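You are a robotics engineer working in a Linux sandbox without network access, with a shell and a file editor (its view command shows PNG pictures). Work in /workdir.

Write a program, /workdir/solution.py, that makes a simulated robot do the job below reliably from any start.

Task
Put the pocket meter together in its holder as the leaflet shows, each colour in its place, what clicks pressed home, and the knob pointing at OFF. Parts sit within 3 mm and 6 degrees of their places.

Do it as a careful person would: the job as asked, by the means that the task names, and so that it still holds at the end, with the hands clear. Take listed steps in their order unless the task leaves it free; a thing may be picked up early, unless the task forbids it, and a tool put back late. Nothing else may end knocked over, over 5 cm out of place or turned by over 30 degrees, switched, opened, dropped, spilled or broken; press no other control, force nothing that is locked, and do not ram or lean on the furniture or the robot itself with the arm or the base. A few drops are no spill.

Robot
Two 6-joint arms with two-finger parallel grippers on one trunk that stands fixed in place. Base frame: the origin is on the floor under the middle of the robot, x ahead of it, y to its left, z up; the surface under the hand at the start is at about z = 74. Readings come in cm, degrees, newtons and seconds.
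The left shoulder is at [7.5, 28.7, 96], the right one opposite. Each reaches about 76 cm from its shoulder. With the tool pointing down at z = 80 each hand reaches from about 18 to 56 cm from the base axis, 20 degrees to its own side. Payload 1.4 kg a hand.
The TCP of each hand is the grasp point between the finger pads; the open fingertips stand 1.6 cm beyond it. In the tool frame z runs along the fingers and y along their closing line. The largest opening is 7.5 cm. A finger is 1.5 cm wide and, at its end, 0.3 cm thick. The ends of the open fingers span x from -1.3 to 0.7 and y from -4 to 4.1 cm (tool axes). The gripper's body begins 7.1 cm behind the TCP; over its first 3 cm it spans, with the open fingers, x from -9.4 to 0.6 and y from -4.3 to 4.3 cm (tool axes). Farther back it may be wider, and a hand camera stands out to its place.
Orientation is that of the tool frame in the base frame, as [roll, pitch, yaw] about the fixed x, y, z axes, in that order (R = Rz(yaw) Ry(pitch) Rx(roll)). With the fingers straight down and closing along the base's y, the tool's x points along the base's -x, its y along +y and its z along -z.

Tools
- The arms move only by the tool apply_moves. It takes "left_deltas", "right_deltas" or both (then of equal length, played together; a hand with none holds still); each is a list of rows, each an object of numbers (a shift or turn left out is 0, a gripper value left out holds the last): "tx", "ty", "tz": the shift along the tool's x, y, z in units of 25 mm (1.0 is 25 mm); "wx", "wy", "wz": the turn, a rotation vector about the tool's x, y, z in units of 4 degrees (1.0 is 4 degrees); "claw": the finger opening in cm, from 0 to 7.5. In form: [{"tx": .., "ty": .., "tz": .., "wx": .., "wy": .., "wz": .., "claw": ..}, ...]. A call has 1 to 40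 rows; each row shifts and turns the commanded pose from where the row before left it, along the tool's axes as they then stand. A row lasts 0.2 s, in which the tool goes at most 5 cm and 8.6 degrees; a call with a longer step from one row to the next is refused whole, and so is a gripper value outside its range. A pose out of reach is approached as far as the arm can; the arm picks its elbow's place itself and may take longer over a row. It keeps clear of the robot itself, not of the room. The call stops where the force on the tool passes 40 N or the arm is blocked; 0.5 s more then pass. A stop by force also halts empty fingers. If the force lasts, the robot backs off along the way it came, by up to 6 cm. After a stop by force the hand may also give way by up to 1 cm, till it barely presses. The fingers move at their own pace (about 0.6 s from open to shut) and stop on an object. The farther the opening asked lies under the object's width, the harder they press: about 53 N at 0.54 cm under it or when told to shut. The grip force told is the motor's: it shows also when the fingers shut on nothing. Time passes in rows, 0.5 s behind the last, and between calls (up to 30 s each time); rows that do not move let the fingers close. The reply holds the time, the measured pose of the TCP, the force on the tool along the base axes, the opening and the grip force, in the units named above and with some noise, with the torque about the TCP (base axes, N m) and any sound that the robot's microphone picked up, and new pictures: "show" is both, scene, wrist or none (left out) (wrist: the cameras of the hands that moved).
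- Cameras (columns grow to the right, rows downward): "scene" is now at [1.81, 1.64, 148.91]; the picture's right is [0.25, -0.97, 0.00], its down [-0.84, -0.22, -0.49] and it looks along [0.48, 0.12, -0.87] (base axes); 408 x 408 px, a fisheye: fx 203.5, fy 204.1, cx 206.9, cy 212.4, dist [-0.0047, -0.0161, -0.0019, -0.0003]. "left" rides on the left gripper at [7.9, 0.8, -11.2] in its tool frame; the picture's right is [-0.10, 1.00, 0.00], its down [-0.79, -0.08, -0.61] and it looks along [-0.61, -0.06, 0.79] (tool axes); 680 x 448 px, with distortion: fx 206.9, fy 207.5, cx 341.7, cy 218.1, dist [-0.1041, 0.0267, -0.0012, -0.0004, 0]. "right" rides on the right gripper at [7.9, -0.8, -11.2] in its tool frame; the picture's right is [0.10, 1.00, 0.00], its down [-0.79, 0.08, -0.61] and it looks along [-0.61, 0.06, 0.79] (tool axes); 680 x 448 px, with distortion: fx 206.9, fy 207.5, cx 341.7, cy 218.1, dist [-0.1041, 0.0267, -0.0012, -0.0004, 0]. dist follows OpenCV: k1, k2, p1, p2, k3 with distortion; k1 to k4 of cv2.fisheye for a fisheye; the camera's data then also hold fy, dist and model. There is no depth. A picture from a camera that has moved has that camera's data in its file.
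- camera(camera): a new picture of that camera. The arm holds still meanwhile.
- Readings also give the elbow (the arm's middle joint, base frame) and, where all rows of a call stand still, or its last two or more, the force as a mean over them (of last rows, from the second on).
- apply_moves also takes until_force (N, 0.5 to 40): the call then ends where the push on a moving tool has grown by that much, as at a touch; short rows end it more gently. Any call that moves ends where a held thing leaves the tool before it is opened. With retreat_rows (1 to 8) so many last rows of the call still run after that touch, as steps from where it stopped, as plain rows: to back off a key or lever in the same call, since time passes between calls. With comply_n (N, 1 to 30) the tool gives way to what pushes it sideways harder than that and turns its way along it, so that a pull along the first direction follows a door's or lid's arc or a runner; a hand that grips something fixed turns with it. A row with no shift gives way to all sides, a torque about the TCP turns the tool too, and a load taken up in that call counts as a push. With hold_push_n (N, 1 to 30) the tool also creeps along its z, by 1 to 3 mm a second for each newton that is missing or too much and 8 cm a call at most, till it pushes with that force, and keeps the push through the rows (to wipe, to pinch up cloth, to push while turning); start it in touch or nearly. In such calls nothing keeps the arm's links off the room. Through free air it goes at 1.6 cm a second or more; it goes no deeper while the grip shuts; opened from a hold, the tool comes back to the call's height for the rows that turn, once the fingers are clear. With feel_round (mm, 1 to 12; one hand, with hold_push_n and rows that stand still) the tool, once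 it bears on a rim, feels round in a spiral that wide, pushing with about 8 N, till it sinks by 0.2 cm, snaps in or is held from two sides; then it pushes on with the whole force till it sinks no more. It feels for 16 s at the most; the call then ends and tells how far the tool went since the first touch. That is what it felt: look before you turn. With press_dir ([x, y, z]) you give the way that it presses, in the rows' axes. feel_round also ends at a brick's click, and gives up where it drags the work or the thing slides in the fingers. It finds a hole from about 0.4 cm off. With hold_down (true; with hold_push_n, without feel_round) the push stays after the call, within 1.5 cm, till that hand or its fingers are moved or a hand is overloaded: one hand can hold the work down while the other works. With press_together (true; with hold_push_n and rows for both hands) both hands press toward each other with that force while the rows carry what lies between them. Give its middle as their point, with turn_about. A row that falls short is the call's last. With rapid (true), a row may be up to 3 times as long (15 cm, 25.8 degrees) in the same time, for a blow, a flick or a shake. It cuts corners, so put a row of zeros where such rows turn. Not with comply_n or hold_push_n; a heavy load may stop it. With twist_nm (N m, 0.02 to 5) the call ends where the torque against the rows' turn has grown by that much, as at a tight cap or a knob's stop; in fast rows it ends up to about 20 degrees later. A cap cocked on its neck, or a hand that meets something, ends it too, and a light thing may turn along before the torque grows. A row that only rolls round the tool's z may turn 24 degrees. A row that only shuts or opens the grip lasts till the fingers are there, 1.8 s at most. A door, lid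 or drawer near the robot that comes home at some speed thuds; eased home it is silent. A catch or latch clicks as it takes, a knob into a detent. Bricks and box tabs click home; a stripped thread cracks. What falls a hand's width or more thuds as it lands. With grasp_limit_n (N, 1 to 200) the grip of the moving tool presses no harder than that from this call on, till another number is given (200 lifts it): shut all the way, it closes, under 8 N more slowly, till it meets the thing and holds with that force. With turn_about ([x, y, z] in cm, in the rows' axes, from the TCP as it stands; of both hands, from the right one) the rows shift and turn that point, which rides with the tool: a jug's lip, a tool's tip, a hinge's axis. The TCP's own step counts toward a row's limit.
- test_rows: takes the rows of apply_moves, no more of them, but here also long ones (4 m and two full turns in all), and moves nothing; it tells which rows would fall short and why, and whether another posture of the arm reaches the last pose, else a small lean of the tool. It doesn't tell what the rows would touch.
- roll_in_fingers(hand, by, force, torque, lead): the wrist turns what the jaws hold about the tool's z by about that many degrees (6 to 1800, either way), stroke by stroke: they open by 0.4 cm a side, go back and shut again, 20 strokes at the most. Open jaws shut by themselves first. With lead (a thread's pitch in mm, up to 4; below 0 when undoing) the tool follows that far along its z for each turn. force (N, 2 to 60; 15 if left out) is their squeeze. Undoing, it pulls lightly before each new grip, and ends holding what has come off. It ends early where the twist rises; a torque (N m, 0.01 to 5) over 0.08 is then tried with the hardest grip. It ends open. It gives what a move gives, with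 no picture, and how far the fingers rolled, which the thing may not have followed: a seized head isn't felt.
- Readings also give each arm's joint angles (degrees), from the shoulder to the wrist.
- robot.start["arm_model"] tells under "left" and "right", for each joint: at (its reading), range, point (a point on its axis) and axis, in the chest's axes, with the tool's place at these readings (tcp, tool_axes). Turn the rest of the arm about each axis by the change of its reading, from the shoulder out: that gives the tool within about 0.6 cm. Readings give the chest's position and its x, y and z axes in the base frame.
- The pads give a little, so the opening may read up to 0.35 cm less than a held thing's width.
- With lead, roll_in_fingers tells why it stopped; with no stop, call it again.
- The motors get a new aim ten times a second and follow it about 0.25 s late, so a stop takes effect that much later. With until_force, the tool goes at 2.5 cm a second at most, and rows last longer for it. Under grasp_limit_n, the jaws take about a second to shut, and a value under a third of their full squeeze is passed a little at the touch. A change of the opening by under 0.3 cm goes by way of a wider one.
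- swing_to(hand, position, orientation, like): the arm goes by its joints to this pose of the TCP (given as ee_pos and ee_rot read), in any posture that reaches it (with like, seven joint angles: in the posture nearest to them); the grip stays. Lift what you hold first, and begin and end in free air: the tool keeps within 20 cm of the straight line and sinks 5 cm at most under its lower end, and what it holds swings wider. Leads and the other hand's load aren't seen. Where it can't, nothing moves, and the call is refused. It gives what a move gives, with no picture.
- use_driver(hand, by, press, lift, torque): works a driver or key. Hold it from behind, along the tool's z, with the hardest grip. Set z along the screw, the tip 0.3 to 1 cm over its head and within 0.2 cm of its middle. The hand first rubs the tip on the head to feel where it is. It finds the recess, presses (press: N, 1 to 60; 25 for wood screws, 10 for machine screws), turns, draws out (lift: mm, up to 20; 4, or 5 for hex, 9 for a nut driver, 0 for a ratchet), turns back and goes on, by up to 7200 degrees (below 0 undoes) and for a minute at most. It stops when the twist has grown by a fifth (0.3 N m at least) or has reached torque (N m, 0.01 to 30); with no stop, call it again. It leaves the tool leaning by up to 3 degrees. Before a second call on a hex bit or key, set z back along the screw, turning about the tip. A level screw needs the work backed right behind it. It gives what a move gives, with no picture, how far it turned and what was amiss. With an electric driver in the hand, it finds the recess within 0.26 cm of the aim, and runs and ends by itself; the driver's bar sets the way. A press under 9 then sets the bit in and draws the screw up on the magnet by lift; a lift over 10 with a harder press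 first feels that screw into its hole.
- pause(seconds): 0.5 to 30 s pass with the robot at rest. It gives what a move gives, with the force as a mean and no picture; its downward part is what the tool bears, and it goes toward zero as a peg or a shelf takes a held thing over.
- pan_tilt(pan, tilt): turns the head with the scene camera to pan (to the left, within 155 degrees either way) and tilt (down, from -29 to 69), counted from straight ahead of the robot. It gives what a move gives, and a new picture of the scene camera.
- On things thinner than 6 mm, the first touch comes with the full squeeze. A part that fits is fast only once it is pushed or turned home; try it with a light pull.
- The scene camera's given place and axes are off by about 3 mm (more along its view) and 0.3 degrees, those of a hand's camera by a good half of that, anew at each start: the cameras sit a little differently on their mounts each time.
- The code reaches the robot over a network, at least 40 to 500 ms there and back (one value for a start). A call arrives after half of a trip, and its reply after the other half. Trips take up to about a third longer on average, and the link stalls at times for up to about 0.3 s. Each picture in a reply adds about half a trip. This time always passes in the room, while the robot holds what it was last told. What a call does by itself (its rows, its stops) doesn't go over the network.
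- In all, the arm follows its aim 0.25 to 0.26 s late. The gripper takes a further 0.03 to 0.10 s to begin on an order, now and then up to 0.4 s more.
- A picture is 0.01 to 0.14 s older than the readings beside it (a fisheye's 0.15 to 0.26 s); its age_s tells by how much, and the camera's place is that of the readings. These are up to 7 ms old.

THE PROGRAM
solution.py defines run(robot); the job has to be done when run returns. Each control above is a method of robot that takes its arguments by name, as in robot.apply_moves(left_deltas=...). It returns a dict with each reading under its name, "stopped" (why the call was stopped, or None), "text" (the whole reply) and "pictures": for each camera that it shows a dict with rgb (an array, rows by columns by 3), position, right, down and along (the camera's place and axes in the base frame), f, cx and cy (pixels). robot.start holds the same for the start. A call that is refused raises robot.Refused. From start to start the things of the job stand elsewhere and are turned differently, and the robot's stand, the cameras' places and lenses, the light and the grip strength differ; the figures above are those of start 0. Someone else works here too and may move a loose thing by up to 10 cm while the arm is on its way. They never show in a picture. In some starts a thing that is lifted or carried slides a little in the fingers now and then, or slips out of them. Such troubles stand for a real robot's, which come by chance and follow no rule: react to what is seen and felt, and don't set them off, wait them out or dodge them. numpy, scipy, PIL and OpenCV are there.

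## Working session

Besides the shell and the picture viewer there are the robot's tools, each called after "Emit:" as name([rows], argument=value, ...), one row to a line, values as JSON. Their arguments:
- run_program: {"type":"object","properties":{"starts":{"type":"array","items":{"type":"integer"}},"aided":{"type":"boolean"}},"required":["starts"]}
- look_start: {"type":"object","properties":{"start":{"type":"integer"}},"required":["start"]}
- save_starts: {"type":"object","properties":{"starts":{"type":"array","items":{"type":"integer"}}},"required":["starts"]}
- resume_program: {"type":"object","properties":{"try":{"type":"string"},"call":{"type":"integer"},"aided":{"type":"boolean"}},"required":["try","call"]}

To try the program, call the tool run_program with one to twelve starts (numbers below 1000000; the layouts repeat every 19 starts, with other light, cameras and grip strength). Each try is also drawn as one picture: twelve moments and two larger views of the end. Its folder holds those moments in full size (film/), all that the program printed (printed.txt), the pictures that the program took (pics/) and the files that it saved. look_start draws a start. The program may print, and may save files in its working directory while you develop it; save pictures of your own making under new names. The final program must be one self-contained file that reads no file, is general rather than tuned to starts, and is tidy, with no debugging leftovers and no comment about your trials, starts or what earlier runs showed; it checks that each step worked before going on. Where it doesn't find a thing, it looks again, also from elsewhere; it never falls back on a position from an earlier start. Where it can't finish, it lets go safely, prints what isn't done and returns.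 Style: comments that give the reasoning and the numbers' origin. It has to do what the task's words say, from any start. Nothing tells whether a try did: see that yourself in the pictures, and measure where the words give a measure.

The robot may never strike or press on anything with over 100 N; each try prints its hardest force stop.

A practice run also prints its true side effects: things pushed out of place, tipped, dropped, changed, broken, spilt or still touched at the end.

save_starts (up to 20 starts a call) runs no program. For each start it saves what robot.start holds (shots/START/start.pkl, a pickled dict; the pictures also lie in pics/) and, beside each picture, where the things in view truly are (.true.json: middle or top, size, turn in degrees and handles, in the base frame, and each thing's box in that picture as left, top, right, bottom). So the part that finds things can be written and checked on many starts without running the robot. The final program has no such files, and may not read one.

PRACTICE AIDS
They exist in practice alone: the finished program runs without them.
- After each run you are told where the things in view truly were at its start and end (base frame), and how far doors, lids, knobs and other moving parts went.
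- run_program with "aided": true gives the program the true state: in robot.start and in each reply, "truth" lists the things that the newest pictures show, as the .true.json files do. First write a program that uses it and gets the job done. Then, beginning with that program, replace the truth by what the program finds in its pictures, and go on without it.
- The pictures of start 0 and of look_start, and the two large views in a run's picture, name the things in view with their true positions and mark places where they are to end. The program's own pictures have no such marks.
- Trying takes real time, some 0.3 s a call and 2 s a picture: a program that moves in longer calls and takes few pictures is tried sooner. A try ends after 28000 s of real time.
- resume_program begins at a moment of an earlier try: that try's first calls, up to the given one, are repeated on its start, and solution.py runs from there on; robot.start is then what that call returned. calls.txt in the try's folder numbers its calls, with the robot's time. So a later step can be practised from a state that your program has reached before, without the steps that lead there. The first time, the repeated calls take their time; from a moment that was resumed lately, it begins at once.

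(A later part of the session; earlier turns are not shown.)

View /tmp/scenes.png

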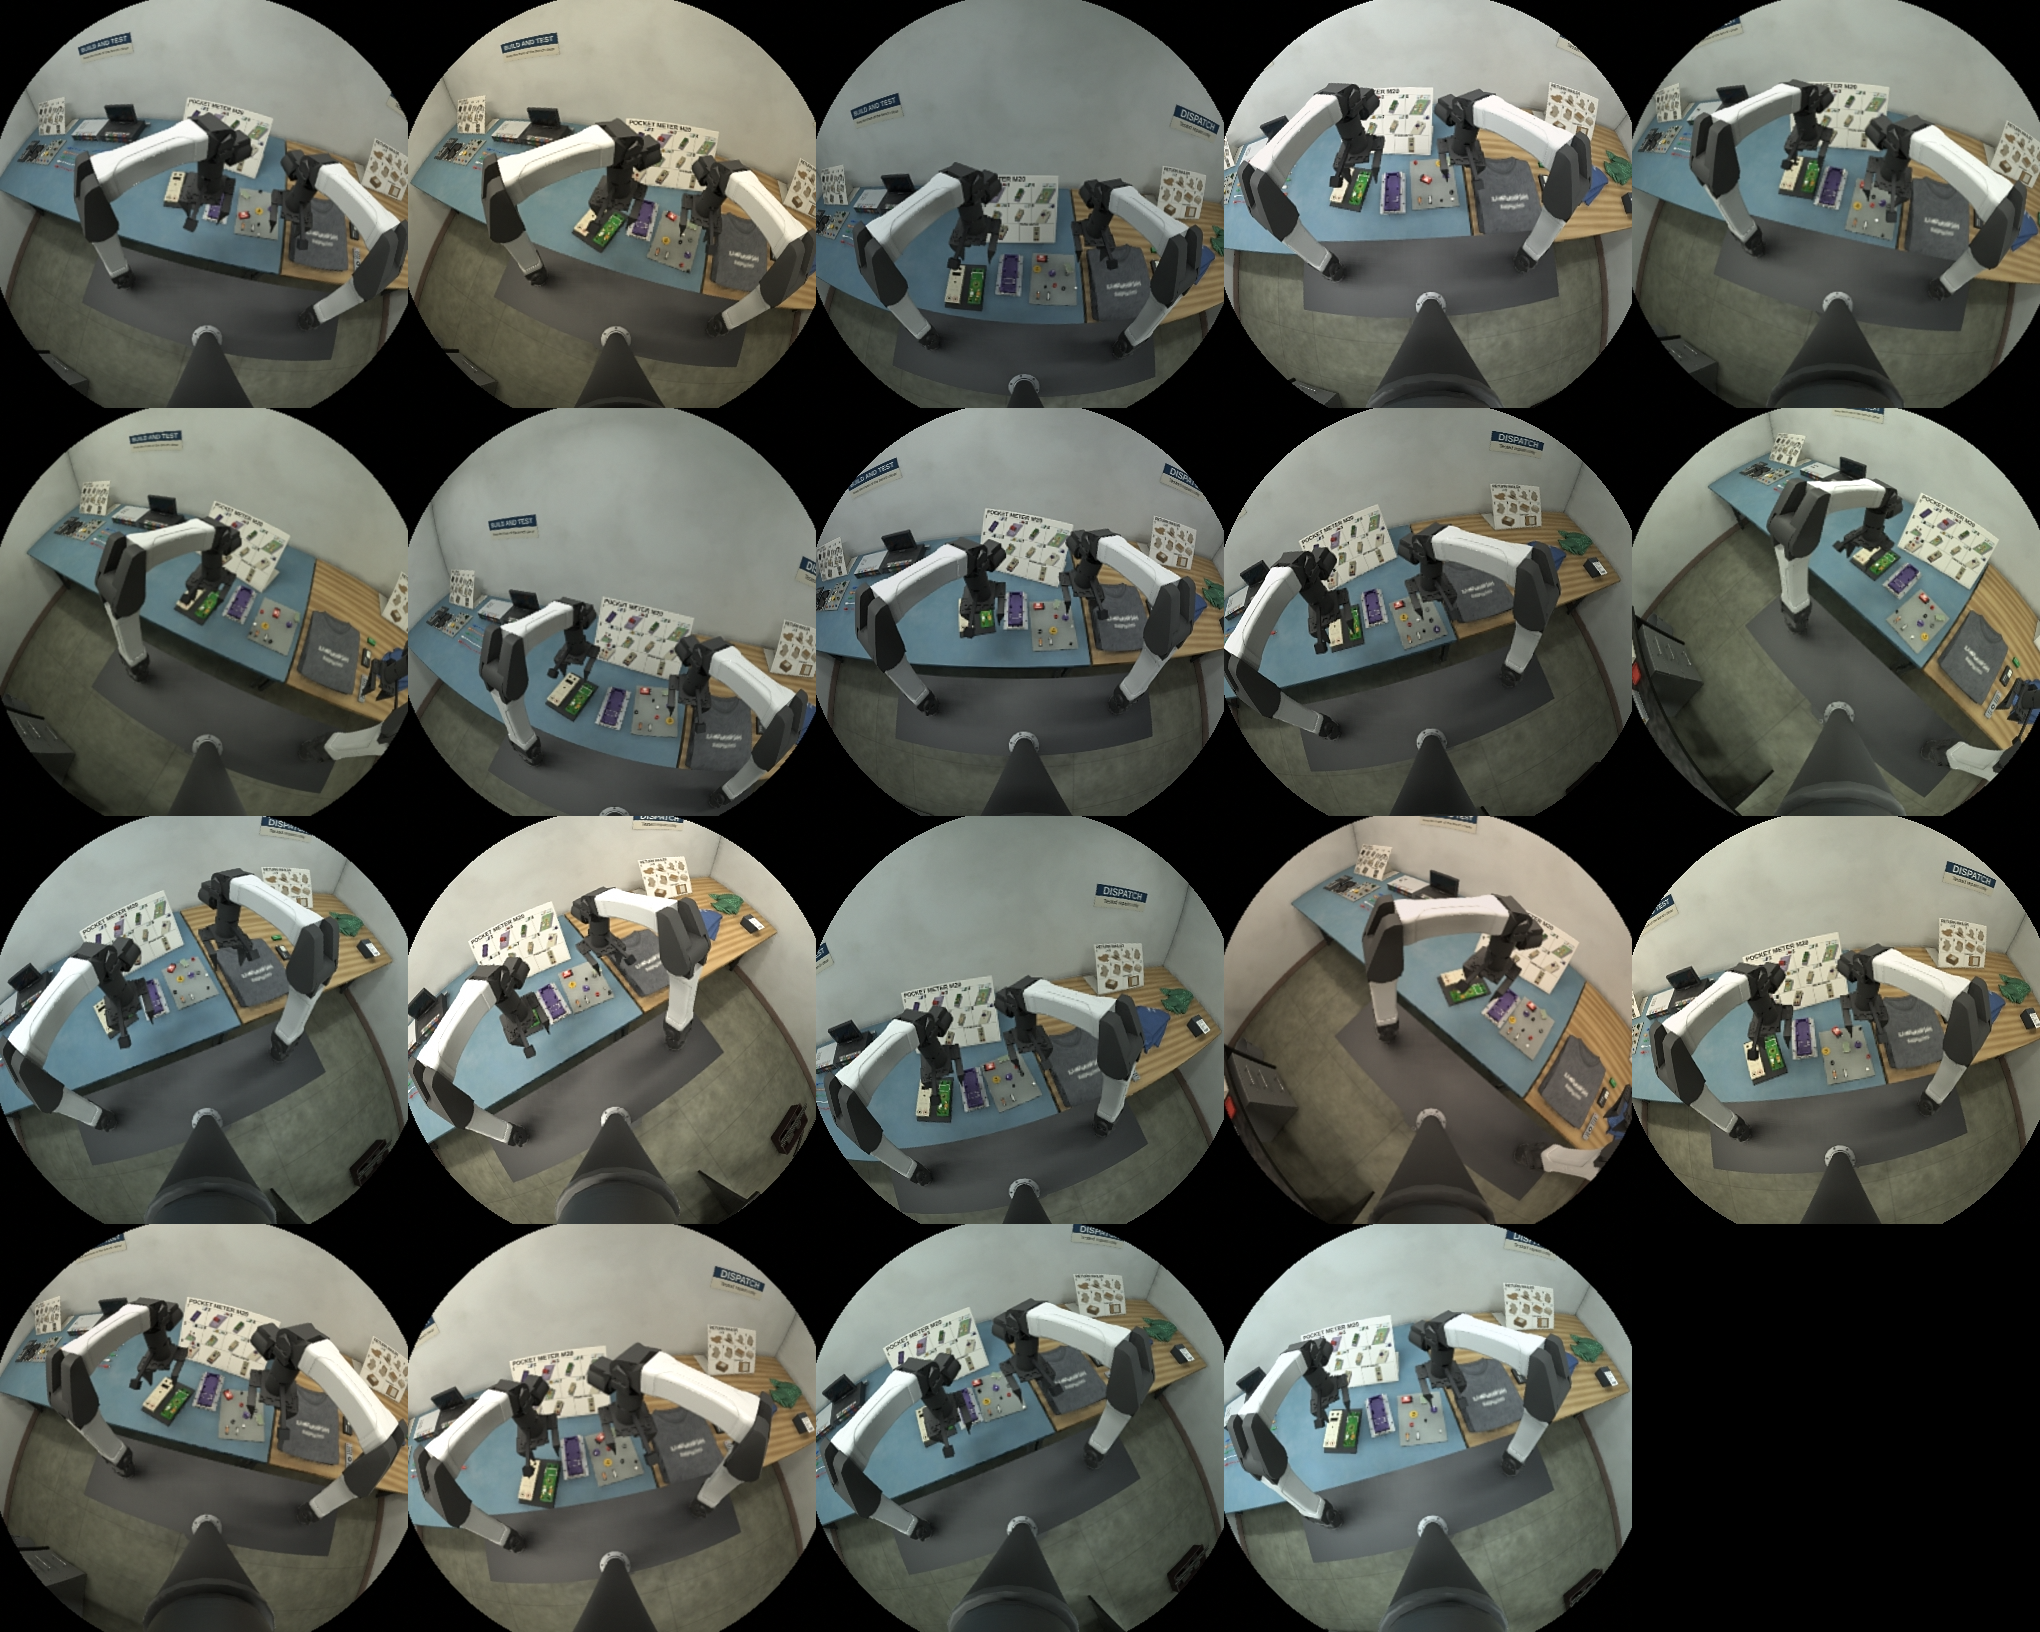

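```bash
cd /workdir; cat > /tmp/tab.py <<'E'
import json,pickle
import numpy as np
T={}
for i in range(19):
    th={}
    for c in ['scene','left','right']:
        for t in json.load(open(f'shots/{i}/pics/000_{c}.true.json'))['things']:
            th[t['name']]=t
    T[i]=th
names=sorted({n for th in T.values() for n in th})
for n in names:
    print(n, [T[i][n]['size'] for i in T if n in T[i]][:2])
    if 'shirt' in n: continue
    for i in T:
        if n in T[i]:
            t=T[i][n]; print('   ',i,t['centre'],t['yaw'],t['tilt'],t['foot_top_z'], {k:v for k,v in t.items() if k not in('name','centre','size','yaw','tilt','foot_top_z','box')})
for i in range(19):
    d=pickle.load(open(f'shots/{i}/start.pkl','rb'))
    print(i,d['left_ee_pos'],d['left_ee_rot'],d['right_ee_pos'],d['right_ee_rot'],d['chest position'],d['head pan, tilt'],d['pictures']['scene']['position'],d['pictures']['left']['f'],d['pictures']['right']['f'],d['pictures']['scene']['f'],d['pictures']['left']['rgb'].shape)
E
python3 /tmp/tab.py
```

```text
black button [[1.1, 1.1, 1.4], [1.1, 1.1, 1.4]]
    0 [42.1, -10.2, 75.5] -180.0 0 [74.8, 76.2] {}
    1 [26.3, -19.4, 75.5] 36.0 0 [74.8, 76.2] {}
    2 [33.4, -6.3, 75.5] 87.0 0 [74.8, 76.2] {}
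    3 [33.5, -6.2, 75.5] -88.0 0 [74.8, 76.2] {}
    4 [22.9, -10.5, 75.5] -32.0 0 [74.8, 76.2] {}
    5 [41.5, 3.7, 75.5] -173.0 0 [74.8, 76.2] {}
    6 [45.5, -2.1, 75.5] -164.0 0 [74.8, 76.2] {}
    7 [32.2, -18.9, 75.5] -72.0 0 [74.8, 76.2] {}
    8 [35.5, -9.9, 75.5] -175.0 0 [74.8, 76.2] {}
    9 [38.6, 10.6, 75.5] -37.0 0 [74.8, 76.2] {}
    11 [49.9, -19.9, 75.5] 103.0 0 [74.8, 76.2] {}
    12 [34.7, -8.5, 75.5] -177.0 0 [74.8, 76.2] {}
    13 [45.3, -5.1, 75.5] 59.0 0 [74.8, 76.2] {}
    14 [43.7, -16.1, 75.5] 151.0 0 [74.8, 76.2] {}
    16 [31.0, -16.0, 75.5] 101.0 0 [74.8, 76.2] {}
    18 [34.6, -9.6, 75.5] 69.0 0 [74.8, 76.2] {}
black socket collar [[1.6, 1.5, 1.0], [1.6, 1.5, 1.0]]
    0 [58.8, -9.1, 75.3] 147.0 0 [74.8, 75.8] {}
    1 [37.3, -14.1, 75.3] -175.0 0 [74.8, 75.8] {}
    2 [32.8, -13.5, 75.3] 59.0 0 [74.8, 75.8] {}
    3 [36.8, -10.5, 75.3] -164.0 0 [74.8, 75.8] {}
    4 [37.8, -4.3, 75.3] -3.0 0 [74.8, 75.8] {}
    5 [41.7, -5.2, 75.3] 92.0 0 [74.8, 75.8] {}
    6 [38.5, 3.5, 75.3] -33.0 0 [74.8, 75.8] {}
    7 [37.8, -6.9, 75.3] 2.0 0 [74.8, 75.8] {}
    8 [39.2, -14.1, 75.3] -86.0 0 [74.8, 75.8] {}
    9 [46.1, 0.6, 75.3] 120.0 0 [74.8, 75.8] {}
    10 [47.0, -6.9, 75.3] -67.0 0 [74.8, 75.8] {}
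    11 [38.5, -24.8, 75.3] 79.0 0 [74.8, 75.8] {}
    12 [38.7, -13.2, 75.3] -37.0 0 [74.8, 75.8] {}
    13 [53.0, -6.1, 75.3] 138.0 0 [74.8, 75.8] {}
    14 [30.6, -2.4, 75.3] -52.0 0 [74.8, 75.8] {}
    15 [36.3, 0.0, 75.3] 20.0 0 [74.8, 75.8] {}
    16 [32.3, -10.8, 75.3] 18.0 0 [74.8, 75.8] {}
    17 [53.3, -4.8, 75.3] -25.0 0 [74.8, 75.8] {}
    18 [44.8, -15.0, 75.3] 78.0 0 [74.8, 75.8] {}
block battery [[4.9, 2.6, 1.7], [4.9, 2.6, 1.7]]
    0 [44.7, -3.9, 75.6] -67.0 0 [74.8, 76.5] {}
    1 [47.9, -8.1, 75.6] 68.0 0 [74.8, 76.5] {}
    2 [46.0, -5.2, 75.6] -92.0 0 [74.8, 76.5] {}
    3 [43.1, -0.4, 75.6] 59.0 0 [74.8, 76.5] {}
    4 [41.8, -0.7, 75.6] -90.0 0 [74.8, 76.5] {}
    5 [55.9, -3.3, 75.6] 0.0 0 [74.8, 76.5] {}
    6 [49.0, 1.7, 75.6] -82.0 0 [74.8, 76.5] {}
    7 [49.5, -7.2, 75.6] -87.0 0 [74.8, 76.5] {}
    8 [50.3, -3.6, 75.6] -86.0 0 [74.8, 76.5] {}
    9 [52.2, 5.4, 75.6] -96.0 0 [74.8, 76.5] {}
    10 [59.8, -9.7, 75.6] -43.0 0 [74.8, 76.5] {}
    11 [57.3, -14.4, 75.6] -97.0 0 [74.8, 76.5] {}
    12 [45.8, -0.8, 75.6] 89.0 0 [74.8, 76.5] {}
    13 [57.5, -2.6, 75.6] -100.0 0 [74.8, 76.5] {}
    14 [43.2, -6.2, 75.6] -152.0 0 [74.8, 76.5] {}
    15 [48.0, 4.6, 75.6] 41.0 0 [74.8, 76.5] {}
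    16 [43.9, -3.9, 75.6] 133.0 0 [74.8, 76.5] {}
    17 [57.7, -5.4, 75.6] -94.0 0 [74.8, 76.5] {}
    18 [46.0, -5.1, 75.6] -100.0 0 [74.8, 76.5] {}
display block [[4.4, 2.4, 1.4], [4.4, 2.4, 1.4]]
    0 [54.9, -2.6, 75.5] 58.0 0 [74.8, 76.2] {}
    1 [45.8, -17.9, 75.5] -96.0 0 [74.8, 76.2] {}
    2 [41.6, -15.8, 76.1] 21.0 15 [74.8, 77.3] {}
    3 [51.7, -11.2, 75.5] 10.0 0 [74.8, 76.2] {}
    4 [42.6, -11.9, 75.5] 36.0 0 [74.8, 76.2] {}
    5 [58.2, -13.0, 75.5] -167.0 0 [74.8, 76.2] {}
    6 [50.2, -7.5, 75.5] -82.0 0 [74.8, 76.2] {}
    7 [50.7, -14.9, 75.5] -21.0 0 [74.8, 76.2] {}
    8 [50.7, -10.3, 75.5] -107.0 0 [74.8, 76.2] {}
    9 [50.2, -4.8, 75.5] -49.0 0 [74.8, 76.2] {}
    10 [60.1, -15.8, 75.5] 10.0 0 [74.8, 76.2] {}
    11 [50.9, -25.8, 76.0] 103.0 14 [74.8, 77.3] {}
    12 [47.9, -8.0, 75.5] 99.0 0 [74.8, 76.2] {}
    13 [58.8, -8.8, 75.5] -138.0 0 [74.8, 76.2] {}
    14 [36.1, -8.8, 75.5] -2.0 0 [74.8, 76.2] {}
    15 [39.9, -10.4, 75.5] -154.0 0 [74.8, 76.2] {}
    16 [45.6, -9.5, 75.5] 177.0 0 [74.8, 76.2] {}
    17 [58.0, -14.1, 75.5] 40.0 0 [74.8, 76.2] {}
    18 [44.2, -11.6, 75.5] 172.0 0 [74.8, 76.2] {}
folded grey t-shirt [[28.6, 37.2, 2.0], [28.6, 37.2, 2.0]]
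meter back shell [[6.0, 16.4, 2.6], [6.0, 16.4, 2.6]]
    0 [48.5, 8.0, 75.8] -90.0 0 [74.5, 77.1] {}
    1 [43.5, 3.0, 75.8] -90.0 0 [74.5, 77.1] {}
    2 [38.5, 8.0, 75.8] -90.0 0 [74.5, 77.1] {}
    3 [38.5, 13.0, 75.8] -90.0 0 [74.5, 77.1] {}
    4 [38.5, 13.0, 75.8] -90.0 0 [74.5, 77.1] {}
    5 [53.5, 13.0, 75.8] -90.0 0 [74.5, 77.1] {}
    6 [38.5, 13.0, 75.8] -90.0 0 [74.5, 77.1] {}
    7 [48.5, 3.0, 75.8] -90.0 0 [74.5, 77.1] {}
    8 [53.5, 8.0, 75.8] -90.0 0 [74.5, 77.1] {}
    9 [53.5, 18.0, 75.8] -90.0 0 [74.5, 77.1] {}
    10 [48.5, 3.0, 75.8] -90.0 0 [74.5, 77.1] {}
    11 [48.5, -2.0, 75.8] -90.0 0 [74.5, 77.1] {}
    12 [38.5, 8.0, 75.8] -90.0 0 [74.5, 77.1] {}
    13 [48.5, 8.0, 75.8] -90.0 0 [74.5, 77.1] {}
    14 [43.5, 8.0, 75.8] -90.0 0 [74.5, 77.1] {}
    15 [48.5, 13.0, 75.8] -90.0 0 [74.5, 77.1] {}
    16 [38.5, 8.0, 75.8] -90.0 0 [74.5, 77.1] {}
    17 [48.5, 3.0, 75.8] -90.0 0 [74.5, 77.1] {}
    18 [43.5, 8.0, 75.8] -90.0 0 [74.5, 77.1] {}
meter board [[4.9, 15.3, 2.6], [4.9, 15.3, 2.6]]
    0 [52.6, 20.1, 77.1] -84.0 0 [75.8, 78.4] {}
    1 [34.3, 15.0, 77.1] -107.0 0 [75.8, 78.4] {}
    2 [31.8, 20.7, 77.1] -87.0 0 [75.8, 78.4] {}
    3 [41.2, 27.0, 77.1] -104.0 0 [75.8, 78.4] {}
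    4 [41.2, 22.3, 77.1] -87.0 0 [75.8, 78.4] {}
    5 [46.4, 24.9, 77.1] -97.0 0 [75.8, 78.4] {}
    6 [37.5, 27.3, 77.1] -102.0 0 [75.8, 78.4] {}
    7 [47.5, 15.8, 77.1] -80.0 0 [75.8, 78.4] {}
    8 [47.8, 17.7, 77.1] -91.0 0 [75.8, 78.4] {}
    9 [53.5, 29.5, 77.1] -90.0 0 [75.8, 78.4] {}
    10 [50.6, 16.5, 77.1] -75.0 0 [75.8, 78.4] {}
    11 [50.1, 8.2, 77.1] -97.0 0 [75.8, 78.4] {}
    12 [36.8, 20.3, 77.1] -102.0 0 [75.8, 78.4] {}
    13 [42.8, 22.5, 77.1] -118.0 0 [75.8, 78.4] {}
    14 [38.0, 20.9, 77.1] -75.0 0 [75.8, 78.4] {}
    15 [38.6, 24.6, 77.1] -107.0 0 [75.8, 78.4] {}
    16 [28.9, 18.8, 77.1] -106.0 0 [75.8, 78.4] {}
    17 [48.6, 13.5, 77.1] -88.0 0 [75.8, 78.4] {}
    18 [40.3, 20.5, 77.1] -108.0 0 [75.8, 78.4] {}
meter front shell [[6.0, 16.4, 1.8], [6.0, 16.4, 1.8]]
    0 [51.6, 28.8, 75.7] -84.0 0 [74.8, 76.6] {}
    1 [36.9, 23.3, 75.7] -107.0 0 [74.8, 76.6] {}
    2 [31.4, 29.4, 75.7] -87.0 0 [74.8, 76.6] {}
    3 [43.3, 35.4, 75.7] -104.0 0 [74.8, 76.6] {}
    4 [40.8, 31.0, 75.7] -87.0 0 [74.8, 76.6] {}
    5 [47.4, 33.6, 75.7] -97.0 0 [74.8, 76.6] {}
    6 [39.3, 35.8, 75.7] -102.0 0 [74.8, 76.6] {}
    7 [45.9, 24.4, 75.7] -80.0 0 [74.8, 76.6] {}
    8 [47.9, 26.4, 75.7] -91.0 0 [74.8, 76.6] {}
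    9 [53.5, 38.2, 75.7] -90.0 0 [74.8, 76.6] {}
    10 [48.4, 24.9, 75.7] -75.0 0 [74.8, 76.6] {}
    11 [51.1, 16.9, 75.7] -97.0 0 [74.8, 76.6] {}
    12 [38.6, 28.8, 75.7] -102.0 0 [74.8, 76.6] {}
    13 [47.0, 30.1, 75.7] -118.0 0 [74.8, 76.6] {}
    14 [35.8, 29.3, 75.7] -75.0 0 [74.8, 76.6] {}
    15 [41.1, 32.9, 75.7] -107.0 0 [74.8, 76.6] {}
    16 [31.3, 27.2, 75.7] -106.0 0 [74.8, 76.6] {}
    17 [48.3, 22.1, 75.7] -88.0 0 [74.8, 76.6] {}
    18 [42.9, 28.8, 75.7] -108.0 0 [74.8, 76.6] {}
orange fuse [[0.6, 3.2, 0.6], [0.6, 3.2, 0.6]]
    0 [39.6, -4.0, 75.9] -87.0 0 [75.6, 76.2] {}
    1 [30.6, -5.8, 75.9] -96.0 0 [75.6, 76.2] {}
    2 [29.6, -3.5, 75.9] -92.0 0 [75.6, 76.2] {}
    3 [33.8, 2.2, 75.9] -88.0 0 [75.6, 76.2] {}
    4 [25.4, 0.7, 75.9] -90.0 0 [75.6, 76.2] {}
    5 [42.4, 1.2, 75.9] -91.0 0 [75.6, 76.2] {}
    6 [32.6, 0.7, 75.9] -82.0 0 [75.6, 76.2] {}
    7 [33.1, -6.8, 75.9] -87.0 0 [75.6, 76.2] {}
    8 [33.8, -3.4, 75.9] -86.0 0 [75.6, 76.2] {}
    9 [36.0, 8.2, 75.9] -96.0 0 [75.6, 76.2] {}
    10 [42.1, -8.7, 75.9] -88.0 0 [75.6, 76.2] {}
    11 [41.1, -11.1, 75.9] -97.0 0 [75.6, 76.2] {}
    12 [29.3, -2.7, 75.9] -83.0 0 [75.6, 76.2] {}
    13 [40.9, -0.7, 75.9] -89.0 0 [75.6, 76.2] {}
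    14 [25.6, -2.6, 75.9] -87.0 0 [75.6, 76.2] {}
    15 [32.0, 1.5, 75.9] -81.0 0 [75.6, 76.2] {}
    16 [27.6, -2.7, 75.9] -85.0 0 [75.6, 76.2] {}
    18 [30.1, -0.9, 75.9] -100.0 0 [75.6, 76.2] {}
parts board [[18.4, 23.0, 2.0], [15.2, 20.0, 1.8]]
    0 [48.1, -9.5, 75.0] -87.0 0 [74.0, 75.9] {}
    1 [35.7, 19.3, 74.9] -107.0 0 [74.0, 75.8] {}
    2 [31.6, 25.2, 74.9] -87.0 0 [74.0, 75.8] {}
    3 [42.2, -3.5, 75.0] -88.0 0 [74.0, 75.9] {}
    4 [41.0, 26.8, 74.9] -87.0 0 [74.0, 75.8] {}
    5 [46.9, 29.4, 74.9] -97.0 0 [74.0, 75.8] {}
    6 [41.5, -4.1, 75.0] -82.0 0 [74.0, 75.9] {}
    7 [46.7, 20.2, 74.9] -80.0 0 [74.0, 75.8] {}
    8 [47.9, 22.2, 74.9] -91.0 0 [74.0, 75.8] {}
    9 [53.5, 34.0, 74.9] -90.0 0 [74.0, 75.8] {}
    10 [49.4, 20.9, 74.9] -75.0 0 [74.0, 75.8] {}
    11 [50.6, 12.7, 74.9] -97.0 0 [74.0, 75.8] {}
    12 [37.7, 24.7, 74.9] -102.0 0 [74.0, 75.8] {}
    13 [45.0, 26.4, 74.9] -118.0 0 [74.0, 75.8] {}
    14 [36.9, 25.3, 74.9] -75.0 0 [74.0, 75.8] {}
    15 [41.1, -3.1, 75.0] -81.0 0 [74.0, 75.9] {}
    16 [36.3, -7.9, 75.0] -85.0 0 [74.0, 75.9] {}
    17 [49.2, -12.0, 75.0] -94.0 0 [74.0, 75.9] {}
    18 [41.6, 24.8, 74.9] -108.0 0 [74.0, 75.8] {}
range knob [[2.8, 2.8, 2.2], [2.8, 2.8, 2.2]]
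    0 [50.5, -14.9, 76.0] -87.0 0 [74.9, 77.1] {}
    1 [32.5, -18.0, 75.9] -45.0 0 [74.8, 76.9] {}
    2 [39.1, -9.1, 75.9] -126.0 0 [74.8, 76.9] {}
    3 [44.4, -9.0, 76.0] -88.0 0 [74.9, 77.1] {}
    4 [35.7, -8.3, 75.9] 35.0 30 [73.9, 77.8] {}
    5 [52.5, -10.4, 76.0] -91.0 0 [74.9, 77.1] {}
    6 [44.2, -9.3, 76.0] -82.0 0 [74.9, 77.1] {}
    7 [43.8, -17.8, 76.0] -87.0 0 [74.9, 77.1] {}
    8 [34.4, -14.9, 75.9] 79.0 0 [74.8, 76.9] {}
    9 [41.6, 0.2, 75.9] 3.0 0 [74.8, 76.9] {}
    10 [52.3, -16.1, 75.9] -11.0 0 [74.8, 76.9] {}
    11 [45.6, -17.4, 75.9] 120.0 0 [74.8, 76.9] {}
    12 [38.9, -7.7, 75.9] 35.0 0 [74.8, 76.9] {}
    13 [52.6, -2.2, 75.9] 1.0 0 [74.8, 76.9] {}
    14 [36.3, -13.6, 76.0] -87.0 0 [74.9, 77.1] {}
    15 [40.2, -4.7, 75.9] 145.0 0 [74.8, 76.9] {}
    16 [37.8, -1.5, 75.9] 67.0 0 [74.8, 76.9] {}
    17 [51.4, -11.9, 75.9] 100.0 0 [74.8, 76.9] {}
    18 [38.0, -14.1, 76.0] -100.0 0 [74.9, 77.1] {}
red socket collar [[1.6, 1.5, 1.0], [1.6, 1.5, 1.0]]
    0 [54.2, -16.9, 75.3] -162.0 0 [74.8, 75.8] {}
    1 [28.0, -16.3, 75.3] 21.0 0 [74.8, 75.8] {}
    2 [34.1, -10.0, 75.3] -92.0 0 [74.8, 75.8] {}
    3 [51.9, 3.5, 75.3] 53.0 0 [74.8, 75.8] {}
    4 [34.0, -4.5, 75.3] 77.0 0 [74.8, 75.8] {}
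    5 [53.5, 2.8, 75.3] 129.0 0 [74.8, 75.8] {}
    6 [38.1, -5.0, 75.3] -82.0 0 [74.8, 75.8] {}
    7 [44.7, -14.0, 75.3] -120.0 0 [74.8, 75.8] {}
    8 [40.1, -5.1, 75.3] -113.0 0 [74.8, 75.8] {}
    9 [51.6, 0.5, 75.3] 125.0 0 [74.8, 75.8] {}
    11 [40.6, -20.1, 75.3] -163.0 0 [74.8, 75.8] {}
    12 [42.9, -12.0, 75.3] 61.0 0 [74.8, 75.8] {}
    13 [44.8, -9.6, 75.3] 95.0 0 [74.8, 75.8] {}
    14 [30.8, -16.8, 75.3] 130.0 0 [74.8, 75.8] {}
    15 [44.8, -1.9, 75.3] -52.0 0 [74.8, 75.8] {}
    16 [38.7, -6.6, 75.3] 155.0 0 [74.8, 75.8] {}
    17 [46.1, -15.8, 75.3] -18.0 0 [74.8, 75.8] {}
    18 [34.6, -3.8, 75.3] 113.0 0 [74.8, 75.8] {}
remote control [[4.0, 13.2, 1.6], [4.0, 13.2, 1.6]]
    5 [39.5, -55.5, 74.8] -88.0 0 [74.0, 75.6] {}
    9 [39.5, -50.5, 74.8] -88.0 0 [74.0, 75.6] {}
    13 [34.5, -60.5, 74.8] -88.0 0 [74.0, 75.6] {}
switch rotor [[3.2, 3.0, 1.4], [3.2, 3.0, 1.4]]
    0 [48.5, -9.8, 75.5] -81.0 0 [74.8, 76.2] {}
    1 [36.4, -8.2, 75.5] -28.0 0 [74.8, 76.2] {}
    2 [41.3, -3.0, 75.5] 38.0 0 [74.8, 76.2] {}
    3 [51.0, -6.8, 75.5] 7.0 0 [74.8, 76.2] {}
    4 [32.5, 1.1, 75.5] -14.0 0 [74.8, 76.2] {}
    5 [47.6, -0.7, 75.5] 138.0 0 [74.8, 76.2] {}
    6 [37.7, -10.5, 75.5] 128.0 0 [74.8, 76.2] {}
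    7 [38.2, -12.4, 75.5] 29.0 0 [74.8, 76.2] {}
    8 [44.1, -3.8, 75.5] -86.0 0 [74.8, 76.2] {}
    9 [38.7, -4.5, 75.5] 158.0 0 [74.8, 76.2] {}
    10 [52.6, -11.2, 75.5] -88.0 0 [74.8, 76.2] {}
    11 [51.1, -13.4, 75.5] -97.0 0 [74.8, 76.2] {}
    12 [39.6, -2.4, 75.5] -83.0 0 [74.8, 76.2] {}
    13 [45.9, 1.1, 75.5] -32.0 0 [74.8, 76.2] {}
    14 [35.9, -0.6, 75.5] -91.0 0 [74.8, 76.2] {}
    15 [49.0, -5.6, 75.5] -95.0 0 [74.8, 76.2] {}
    16 [33.0, -5.1, 75.5] 178.0 0 [74.8, 76.2] {}
    17 [47.0, -6.0, 75.5] -172.0 0 [74.8, 76.2] {}
    18 [38.9, -5.8, 75.5] 27.0 0 [74.8, 76.2] {}
white button [[1.1, 1.1, 1.4], [1.1, 1.1, 1.4]]
    0 [37.3, -10.8, 75.5] -28.0 0 [74.8, 76.2] {}
    1 [40.6, -14.6, 75.5] 62.0 0 [74.8, 76.2] {}
    2 [32.8, -18.2, 75.5] 70.0 0 [74.8, 76.2] {}
    3 [33.6, -10.4, 75.5] -88.0 0 [74.8, 76.2] {}
    4 [28.1, -7.2, 75.5] 160.0 0 [74.8, 76.2] {}
    5 [46.0, 3.6, 75.5] -67.0 0 [74.8, 76.2] {}
    6 [42.3, -4.4, 75.5] -91.0 0 [74.8, 76.2] {}
    7 [39.7, -20.2, 75.5] 15.0 0 [74.8, 76.2] {}
    8 [40.7, -9.0, 75.5] 39.0 0 [74.8, 76.2] {}
    9 [34.7, -0.7, 75.5] -91.0 0 [74.8, 76.2] {}
    11 [41.4, -23.8, 75.5] -150.0 0 [74.8, 76.2] {}
    12 [33.0, -16.2, 75.5] -150.0 0 [74.8, 76.2] {}
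    13 [40.9, -10.3, 75.5] 140.0 0 [74.8, 76.2] {}
    14 [25.5, -15.2, 75.5] -87.0 0 [74.8, 76.2] {}
    15 [35.2, -4.6, 75.5] 64.0 0 [74.8, 76.2] {}
    16 [28.1, -15.3, 75.5] -85.0 0 [74.8, 76.2] {}
    17 [37.6, -19.1, 75.5] -93.0 0 [74.8, 76.2] {}
    18 [28.5, -13.6, 75.5] -46.0 0 [74.8, 76.2] {}
white fuse [[0.6, 3.2, 0.6], [0.6, 3.2, 0.6]]
    0 [39.8, -8.0, 75.9] -87.0 0 [75.6, 76.2] {}
    1 [30.1, -9.7, 75.9] -96.0 0 [75.6, 76.2] {}
    2 [29.5, -7.5, 75.9] -92.0 0 [75.6, 76.2] {}
    3 [33.9, -1.8, 75.9] -88.0 0 [75.6, 76.2] {}
    4 [25.4, -3.3, 75.9] -90.0 0 [75.6, 76.2] {}
    5 [42.4, -2.8, 75.9] -91.0 0 [75.6, 76.2] {}
    6 [33.1, -3.2, 75.9] -82.0 0 [75.6, 76.2] {}
    7 [33.3, -10.8, 75.9] -87.0 0 [75.6, 76.2] {}
    8 [34.1, -7.4, 75.9] -86.0 0 [75.6, 76.2] {}
    9 [35.6, 4.2, 75.9] -96.0 0 [75.6, 76.2] {}
    10 [42.3, -12.7, 75.9] -88.0 0 [75.6, 76.2] {}
    11 [40.6, -15.1, 75.9] -97.0 0 [75.6, 76.2] {}
    12 [29.8, -6.6, 75.9] -83.0 0 [75.6, 76.2] {}
    13 [41.0, -4.7, 75.9] -89.0 0 [75.6, 76.2] {}
    14 [25.7, -6.6, 75.9] -87.0 0 [75.6, 76.2] {}
    15 [32.7, -2.4, 75.9] -81.0 0 [75.6, 76.2] {}
    16 [28.0, -6.7, 75.9] -85.0 0 [75.6, 76.2] {}
    17 [41.2, -9.5, 75.9] -94.0 0 [75.6, 76.2] {}
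    18 [29.4, -4.9, 75.9] -100.0 0 [75.6, 76.2] {}
0 [25.98, 7.94, 101.48] [-179.2, -0.1, 179.1] [29.99, -14.75, 96.18] [179.3, 0.0, -179.7] [0.01, -0.02, 96.0] [14.4, 60.4] [  1.81   1.64 148.91] 206.9 206.9 203.5 (448, 680, 3)
1 [25.18, 9.96, 101.68] [-179.0, -0.2, 179.2] [30.31, -13.41, 96.16] [179.2, -0.2, -179.2] [-0.01, 0.01, 95.99] [18.0, 59.8] [  1.76   2.07 148.98] 206.9 206.9 203.5 (448, 680, 3)
2 [30.12, 14.94, 101.35] [179.7, 0.7, 179.4] [34.7, -18.67, 96.18] [179.7, -0.1, -179.4] [0.01, 0.0, 96.03] [3.2, 47.2] [  3.33   0.45 150.6 ] 206.9 206.9 203.5 (448, 680, 3)
3 [29.27, 16.08, 101.3] [-179.2, -0.1, 179.6] [31.5, -11.02, 96.17] [-179.9, 0.4, -179.1] [0.01, -0.0, 95.99] [-3.1, 68.8] [  0.98  -0.31 148.01] 206.9 206.9 203.5 (448, 680, 3)
4 [34.34, 19.47, 96.06] [-179.9, -0.3, 179.6] [26.46, -5.82, 96.25] [179.3, -0.2, -178.9] [-0.01, 0.03, 96.02] [13.4, 68.8] [  0.84   1.3  148.02] 206.9 206.9 203.5 (448, 680, 3)
5 [33.82, 20.16, 96.15] [-179.3, -0.2, 179.5] [27.59, -43.77, 95.85] [-179.9, -1.1, 179.2] [0.0, -0.01, 96.02] [27.0, 60.5] [  1.29   3.   148.89] 206.9 206.9 203.5 (448, 680, 3)
6 [35.53, 25.45, 96.09] [179.8, -0.1, 179.5] [31.12, -11.31, 96.24] [179.2, -0.5, -179.1] [-0.01, -0.0, 96.0] [16.3, 40.1] [  3.55   2.39 151.62] 206.9 206.9 203.5 (448, 680, 3)
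7 [31.03, 11.72, 96.12] [-179.6, -0.4, 179.2] [35.05, -17.96, 96.17] [179.6, 0.0, -179.4] [0.01, -0.02, 96.01] [-0.4, 60.8] [ 1.9600e+00 -5.0000e-02  1.4886e+02] 206.9 206.9 203.5 (448, 680, 3)
8 [29.49, 15.53, 100.81] [-179.3, -0.4, 179.7] [30.72, -12.37, 96.24] [179.4, -0.4, -179.4] [0.0, 0.01, 96.01] [-17.7, 61.7] [  1.55  -1.97 148.75] 206.9 206.9 203.5 (448, 680, 3)
9 [32.43, 28.52, 96.12] [179.8, 0.0, 179.6] [29.17, -41.36, 95.95] [-179.9, -0.9, 179.2] [-0.0, -0.02, 95.99] [45.0, 68.8] [ -0.65   3.96 148.02] 206.9 206.9 203.5 (448, 680, 3)
10 [26.33, 7.71, 98.96] [179.8, 0.5, 179.3] [32.65, -22.06, 102.72] [179.2, 0.3, -179.3] [0.0, 0.0, 95.99] [-22.6, 68.8] [  0.56  -2.14 148.02] 206.9 206.9 203.5 (448, 680, 3)
11 [26.4, 6.12, 96.38] [-179.1, 0.0, 179.0] [36.13, -23.73, 96.12] [-179.3, 0.2, -179.4] [-0.01, -0.02, 95.98] [-32.8, 68.8] [ 1.0000e-01 -3.0300e+00  1.4801e+02] 206.9 206.9 203.5 (448, 680, 3)
12 [30.8, 12.33, 96.23] [-179.2, -0.3, 179.4] [30.54, -12.89, 96.29] [179.2, -0.2, -179.2] [-0.01, 0.0, 96.01] [-17.6, 50.3] [  2.71  -2.32 150.17] 206.9 206.9 203.5 (448, 680, 3)
13 [29.96, 14.45, 101.79] [-179.5, -0.3, 179.3] [27.39, -45.06, 102.68] [-179.0, -0.1, 179.3] [0.01, -0.01, 96.01] [43.2, 68.8] [ -0.53   3.83 148.02] 206.9 206.9 203.5 (448, 680, 3)
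14 [30.3, 13.91, 96.13] [-179.3, -0.2, 179.4] [30.6, -12.71, 96.16] [179.2, -0.2, -179.2] [0.01, -0.01, 96.01] [-9.0, 59.2] [  2.07  -1.05 149.05] 206.9 206.9 203.5 (448, 680, 3)
15 [31.8, 23.65, 99.09] [179.7, 0.2, 179.4] [26.8, -7.81, 102.06] [179.3, 1.9, -179.6] [0.0, -0.0, 96.02] [14.8, 68.8] [  0.81   1.42 148.02] 206.9 206.9 203.5 (448, 680, 3)
16 [29.96, 14.49, 96.15] [-179.4, -0.4, 179.7] [24.91, -10.61, 101.96] [179.5, -0.4, -179.1] [0.0, -0.01, 96.0] [-12.0, 60.0] [  1.92  -1.38 148.96] 206.9 206.9 203.5 (448, 680, 3)
17 [26.57, 6.78, 96.19] [180.0, 0.4, 179.3] [28.38, -17.56, 99.05] [179.3, -0.1, -179.6] [-0.01, 0.01, 96.0] [-23.3, 68.8] [  0.54  -2.22 148.02] 206.9 206.9 203.5 (448, 680, 3)
18 [35.19, 18.09, 96.26] [179.5, 0.3, 179.5] [30.0, -14.24, 96.16] [179.3, -0.4, -179.3] [0.01, -0.0, 96.0] [-17.3, 68.8] [  0.74  -1.66 148.02] 206.9 206.9 203.5 (448, 680, 3)
```

Emit:
look_start(start=7)

```text
t: 0.0
left_ee_pos: [31.03, 11.72, 96.12]
left_ee_rot: [-179.6, -0.4, 179.2]
left_contact_force: [-0.1, 0.9, 0.4]
left_wrist_torque: [0.03, 0.0, 0.0]
left_gripper_width: 7.52
left_grip_force: 0.1
left_joint angles: [31.7, 16.6, 0.0, 89.9, 73.7, 89.5, 30.9]
left_elbow: [14.07, 25.04, 121.25]
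right_ee_pos: [35.05, -17.96, 96.17]
right_ee_rot: [179.6, 0.0, -179.4]
right_contact_force: [0.1, -0.6, 0.5]
right_wrist_torque: [0.01, 0.05, -0.05]
right_gripper_width: 7.51
right_grip_force: 0.1
right_joint angles: [19.7, 18.4, 0.0, 87.4, 74.1, 89.6, 19.1]
right_elbow: [15.57, -26.57, 121.14]
chest position: [0.01, -0.02, 96.01]
chest axes: [[1.0, 0.0, 0.0], [0.0, 1.0, 0.0], [0.0, 0.0, 1.0]]
head pan, tilt: [-0.4, 60.8]
pictures: runs/002_start7/pics/000_scene.png, runs/002_start7/pics/000_right.png, runs/002_start7/pics/000_left.png
```

```bash
cd /workdir; python3 -c "
from PIL import Image
im=Image.open('shots/7/pics/000_scene.png').crop((140,90,290,250)).resize((1200,1280),Image.LANCZOS); im.save('/tmp/a.png')
"
```

```text
(no output)
```

View /tmp/a.png

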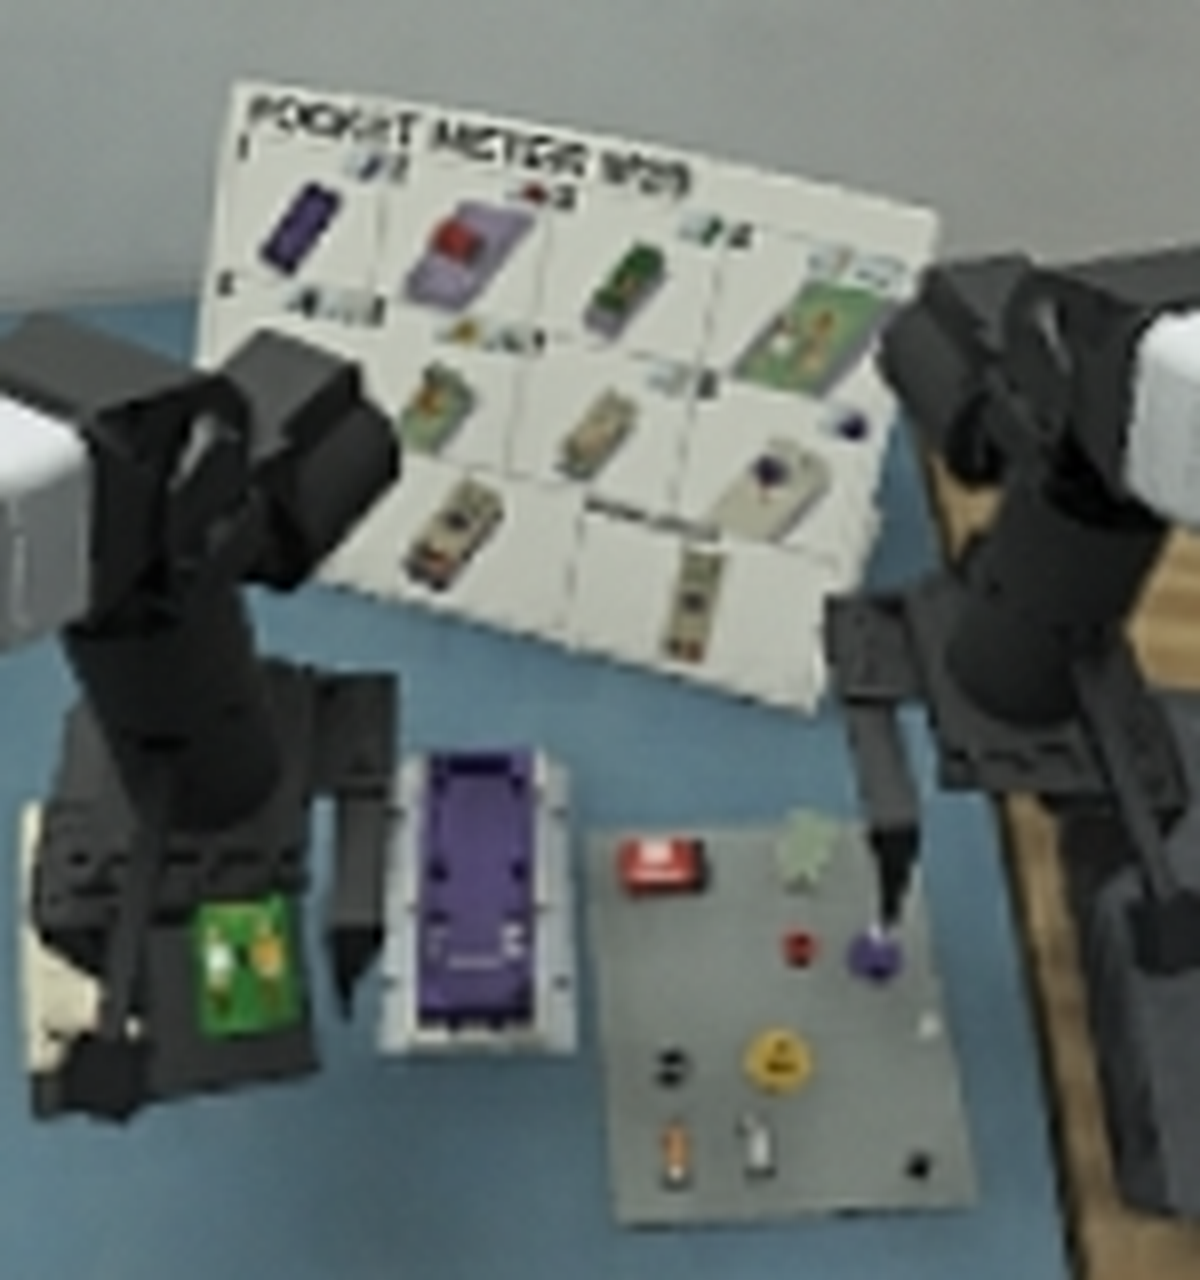

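View /workdir/runs/002_start7/pics/000_left.png

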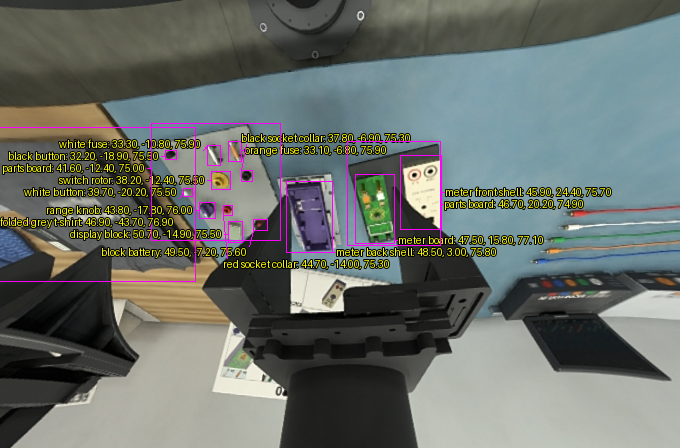

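```bash
mkdir -p /workdir/dev; cd /workdir/dev; cat > base.py <<'E'
import numpy as np, cv2, pickle, time
from scipy.spatial.transform import Rotation as Rot

def rpy(r): return Rot.from_euler('xyz', r, degrees=True).as_matrix()
def rz(a): return Rot.from_euler('z', a, degrees=True).as_matrix()
def ry(a): return Rot.from_euler('y', a, degrees=True).as_matrix()
def rx(a): return Rot.from_euler('x', a, degrees=True).as_matrix()
DOWN = np.diag([-1., 1., -1.])
def rv(R): return np.degrees(Rot.from_matrix(R).as_rotvec())
def vr(v): return Rot.from_rotvec(np.radians(v)).as_matrix()

def unproject(pic, uv):
    uv = np.asarray(uv, float).reshape(-1, 1, 2)
    K = np.array([[pic['f'], 0, pic['cx']], [0, pic['fy'], pic['cy']], [0, 0, 1]])
    if pic['model'] == 'fisheye':
        n = cv2.fisheye.undistortPoints(uv, K, np.asarray(pic['dist'], float))
    else:
        n = cv2.undistortPointsIter(uv, K, np.asarray(pic['dist'], float), None, None, (3, 40, 1e-9))
    n = n.reshape(-1, 2)
    A = np.array([pic['right'], pic['down'], pic['along']])
    return np.c_[n, np.ones(len(n))] @ A
def onplane(pic, uv, z):
    d = unproject(pic, uv); p = np.asarray(pic['position'])
    return p + d * ((z - p[2]) / d[:, 2])[:, None]

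class Arm:
    def __init__(s, robot, side):
        s.robot, s.side = robot, side
        s.r = robot.start
        s.p, s.R = s.pose()
        s.claw = 7.5
    def pose(s): return np.array(s.r[s.side + '_ee_pos']), rpy(s.r[s.side + '_ee_rot'])
    def rows(s, p, R, step=3.0, turn=6.0):
        n = int(max(1, np.ceil(np.linalg.norm(p - s.p) / step), np.ceil(np.linalg.norm(rv(s.R.T @ R)) / turn)))
        w = rv(s.R.T @ R) / n; d = (p - s.p) / n
        out = []; Rc = s.R
        for i in range(n):
            t = Rc.T @ d / 2.5
            out.append(dict(tx=t[0], ty=t[1], tz=t[2], wx=w[0] / 4, wy=w[1] / 4, wz=w[2] / 4))
            Rc = Rc @ vr(w)
        return [{k: float(v) for k, v in r.items()} for r in out]
    def go(s, p, R=None, claw=None, step=3.0, turn=6.0, still=0, **kw):
        p = np.array(p, float); R = s.R if R is None else R
        rows = s.rows(p, R, step, turn) + [dict(tx=0.)] * still
        if claw is not None: rows[0] = dict(rows[0], claw=claw); s.claw = claw
        while rows:
            s.r = s.robot.apply_moves(**{s.side + '_deltas': rows[:40]}, **kw)
            rows = rows[40:]
            if s.r['stopped']: break
        s.p, s.R = p, R
        return s.r
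    def report(s, tag=''):
        p, R = s.pose()
        print(tag, s.side, 't', s.r['t'], 'cmd', s.p.round(2), 'err', (p - s.p).round(2), 'rot', rv(R @ s.R.T).round(1), 'F', s.r[s.side + '_contact_force'], 'w', s.r[s.side + '_gripper_width'], s.r[s.side + '_grip_force'], 'J', s.r[s.side + '_joint angles'], s.r['stopped'])
E
python3 - <<'E'
from base import *
d=pickle.load(open('../shots/7/start.pkl','rb'))
p=d['pictures']['scene']
print(onplane(p,[(241.5,179),(178,162)],74))
for z in (90,95,100): print(onplane(p,[(169.4,100.6),(256.9,116.5)],z))
E
```

```text
[[ 61.6702914  -16.82283793  74.        ]
 [ 72.8629962   14.07308092  74.        ]]
[[108.25545351  20.79463823  90.        ]
 [ 91.34225725 -26.53480564  90.        ]]
[[ 99.22593826  19.02394182  95.        ]
 [ 83.74947291 -24.28499205  95.        ]]
[[ 90.19642301  17.2532454  100.        ]
 [ 76.15668857 -22.03517845 100.        ]]
```

```bash
cd /workdir/dev; cat > e1.py <<'E'
def run(robot):
    L, R = Arm(robot, 'left'), Arm(robot, 'right')
    R.go([30, -35, 98], DOWN); R.report()
    # leaflet
    n = np.array([0.94, -0.34, 0]); u = np.array([0.34, 0.94, 0]); b = np.array([68.5, 2.0, 0])
    Rl = rz(-20) @ ry(-65) @ DOWN
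    for (a, z, dist) in [(0, 100, 12), (10, 103, 0), (0, 103, 0), (-10, 103, 0), (-10, 95, 3), (0, 95, 3), (10, 95, 3), (8, 89, 5), (-8, 89, 5)]:
        L.go(b + u * a - n * dist + [0, 0, z], Rl, show='wrist', still=2); L.report('leaf')
    L.go([45, 10, 98], Rl)
    L.go([45, 10, 92], DOWN, show='wrist', still=2); L.report()
    for p in [(52, 3, 82), (47, 3, 82), (57, 3, 82), (51, 16, 83), (46, 16, 83), (56, 17, 83), (50, 24, 82), (45, 24, 82), (55, 25, 82)]:
        L.go(p, DOWN, show='wrist', still=2); L.report('look')
    L.go([35, 30, 98], DOWN)
    for p in [(45, -12, 92), (38, -9, 81), (38, -17, 81), (44, -12, 81), (49, -16, 81), (54, -8, 81), (54, -15, 81)]:
        R.go(p, DOWN, show='wrist', still=2); R.report('look')
    R.go([35, -30, 98], DOWN, show='both')
    print(R.r['text'])
E
cat base.py e1.py > ../solution.py
```

```text
(no output)
```

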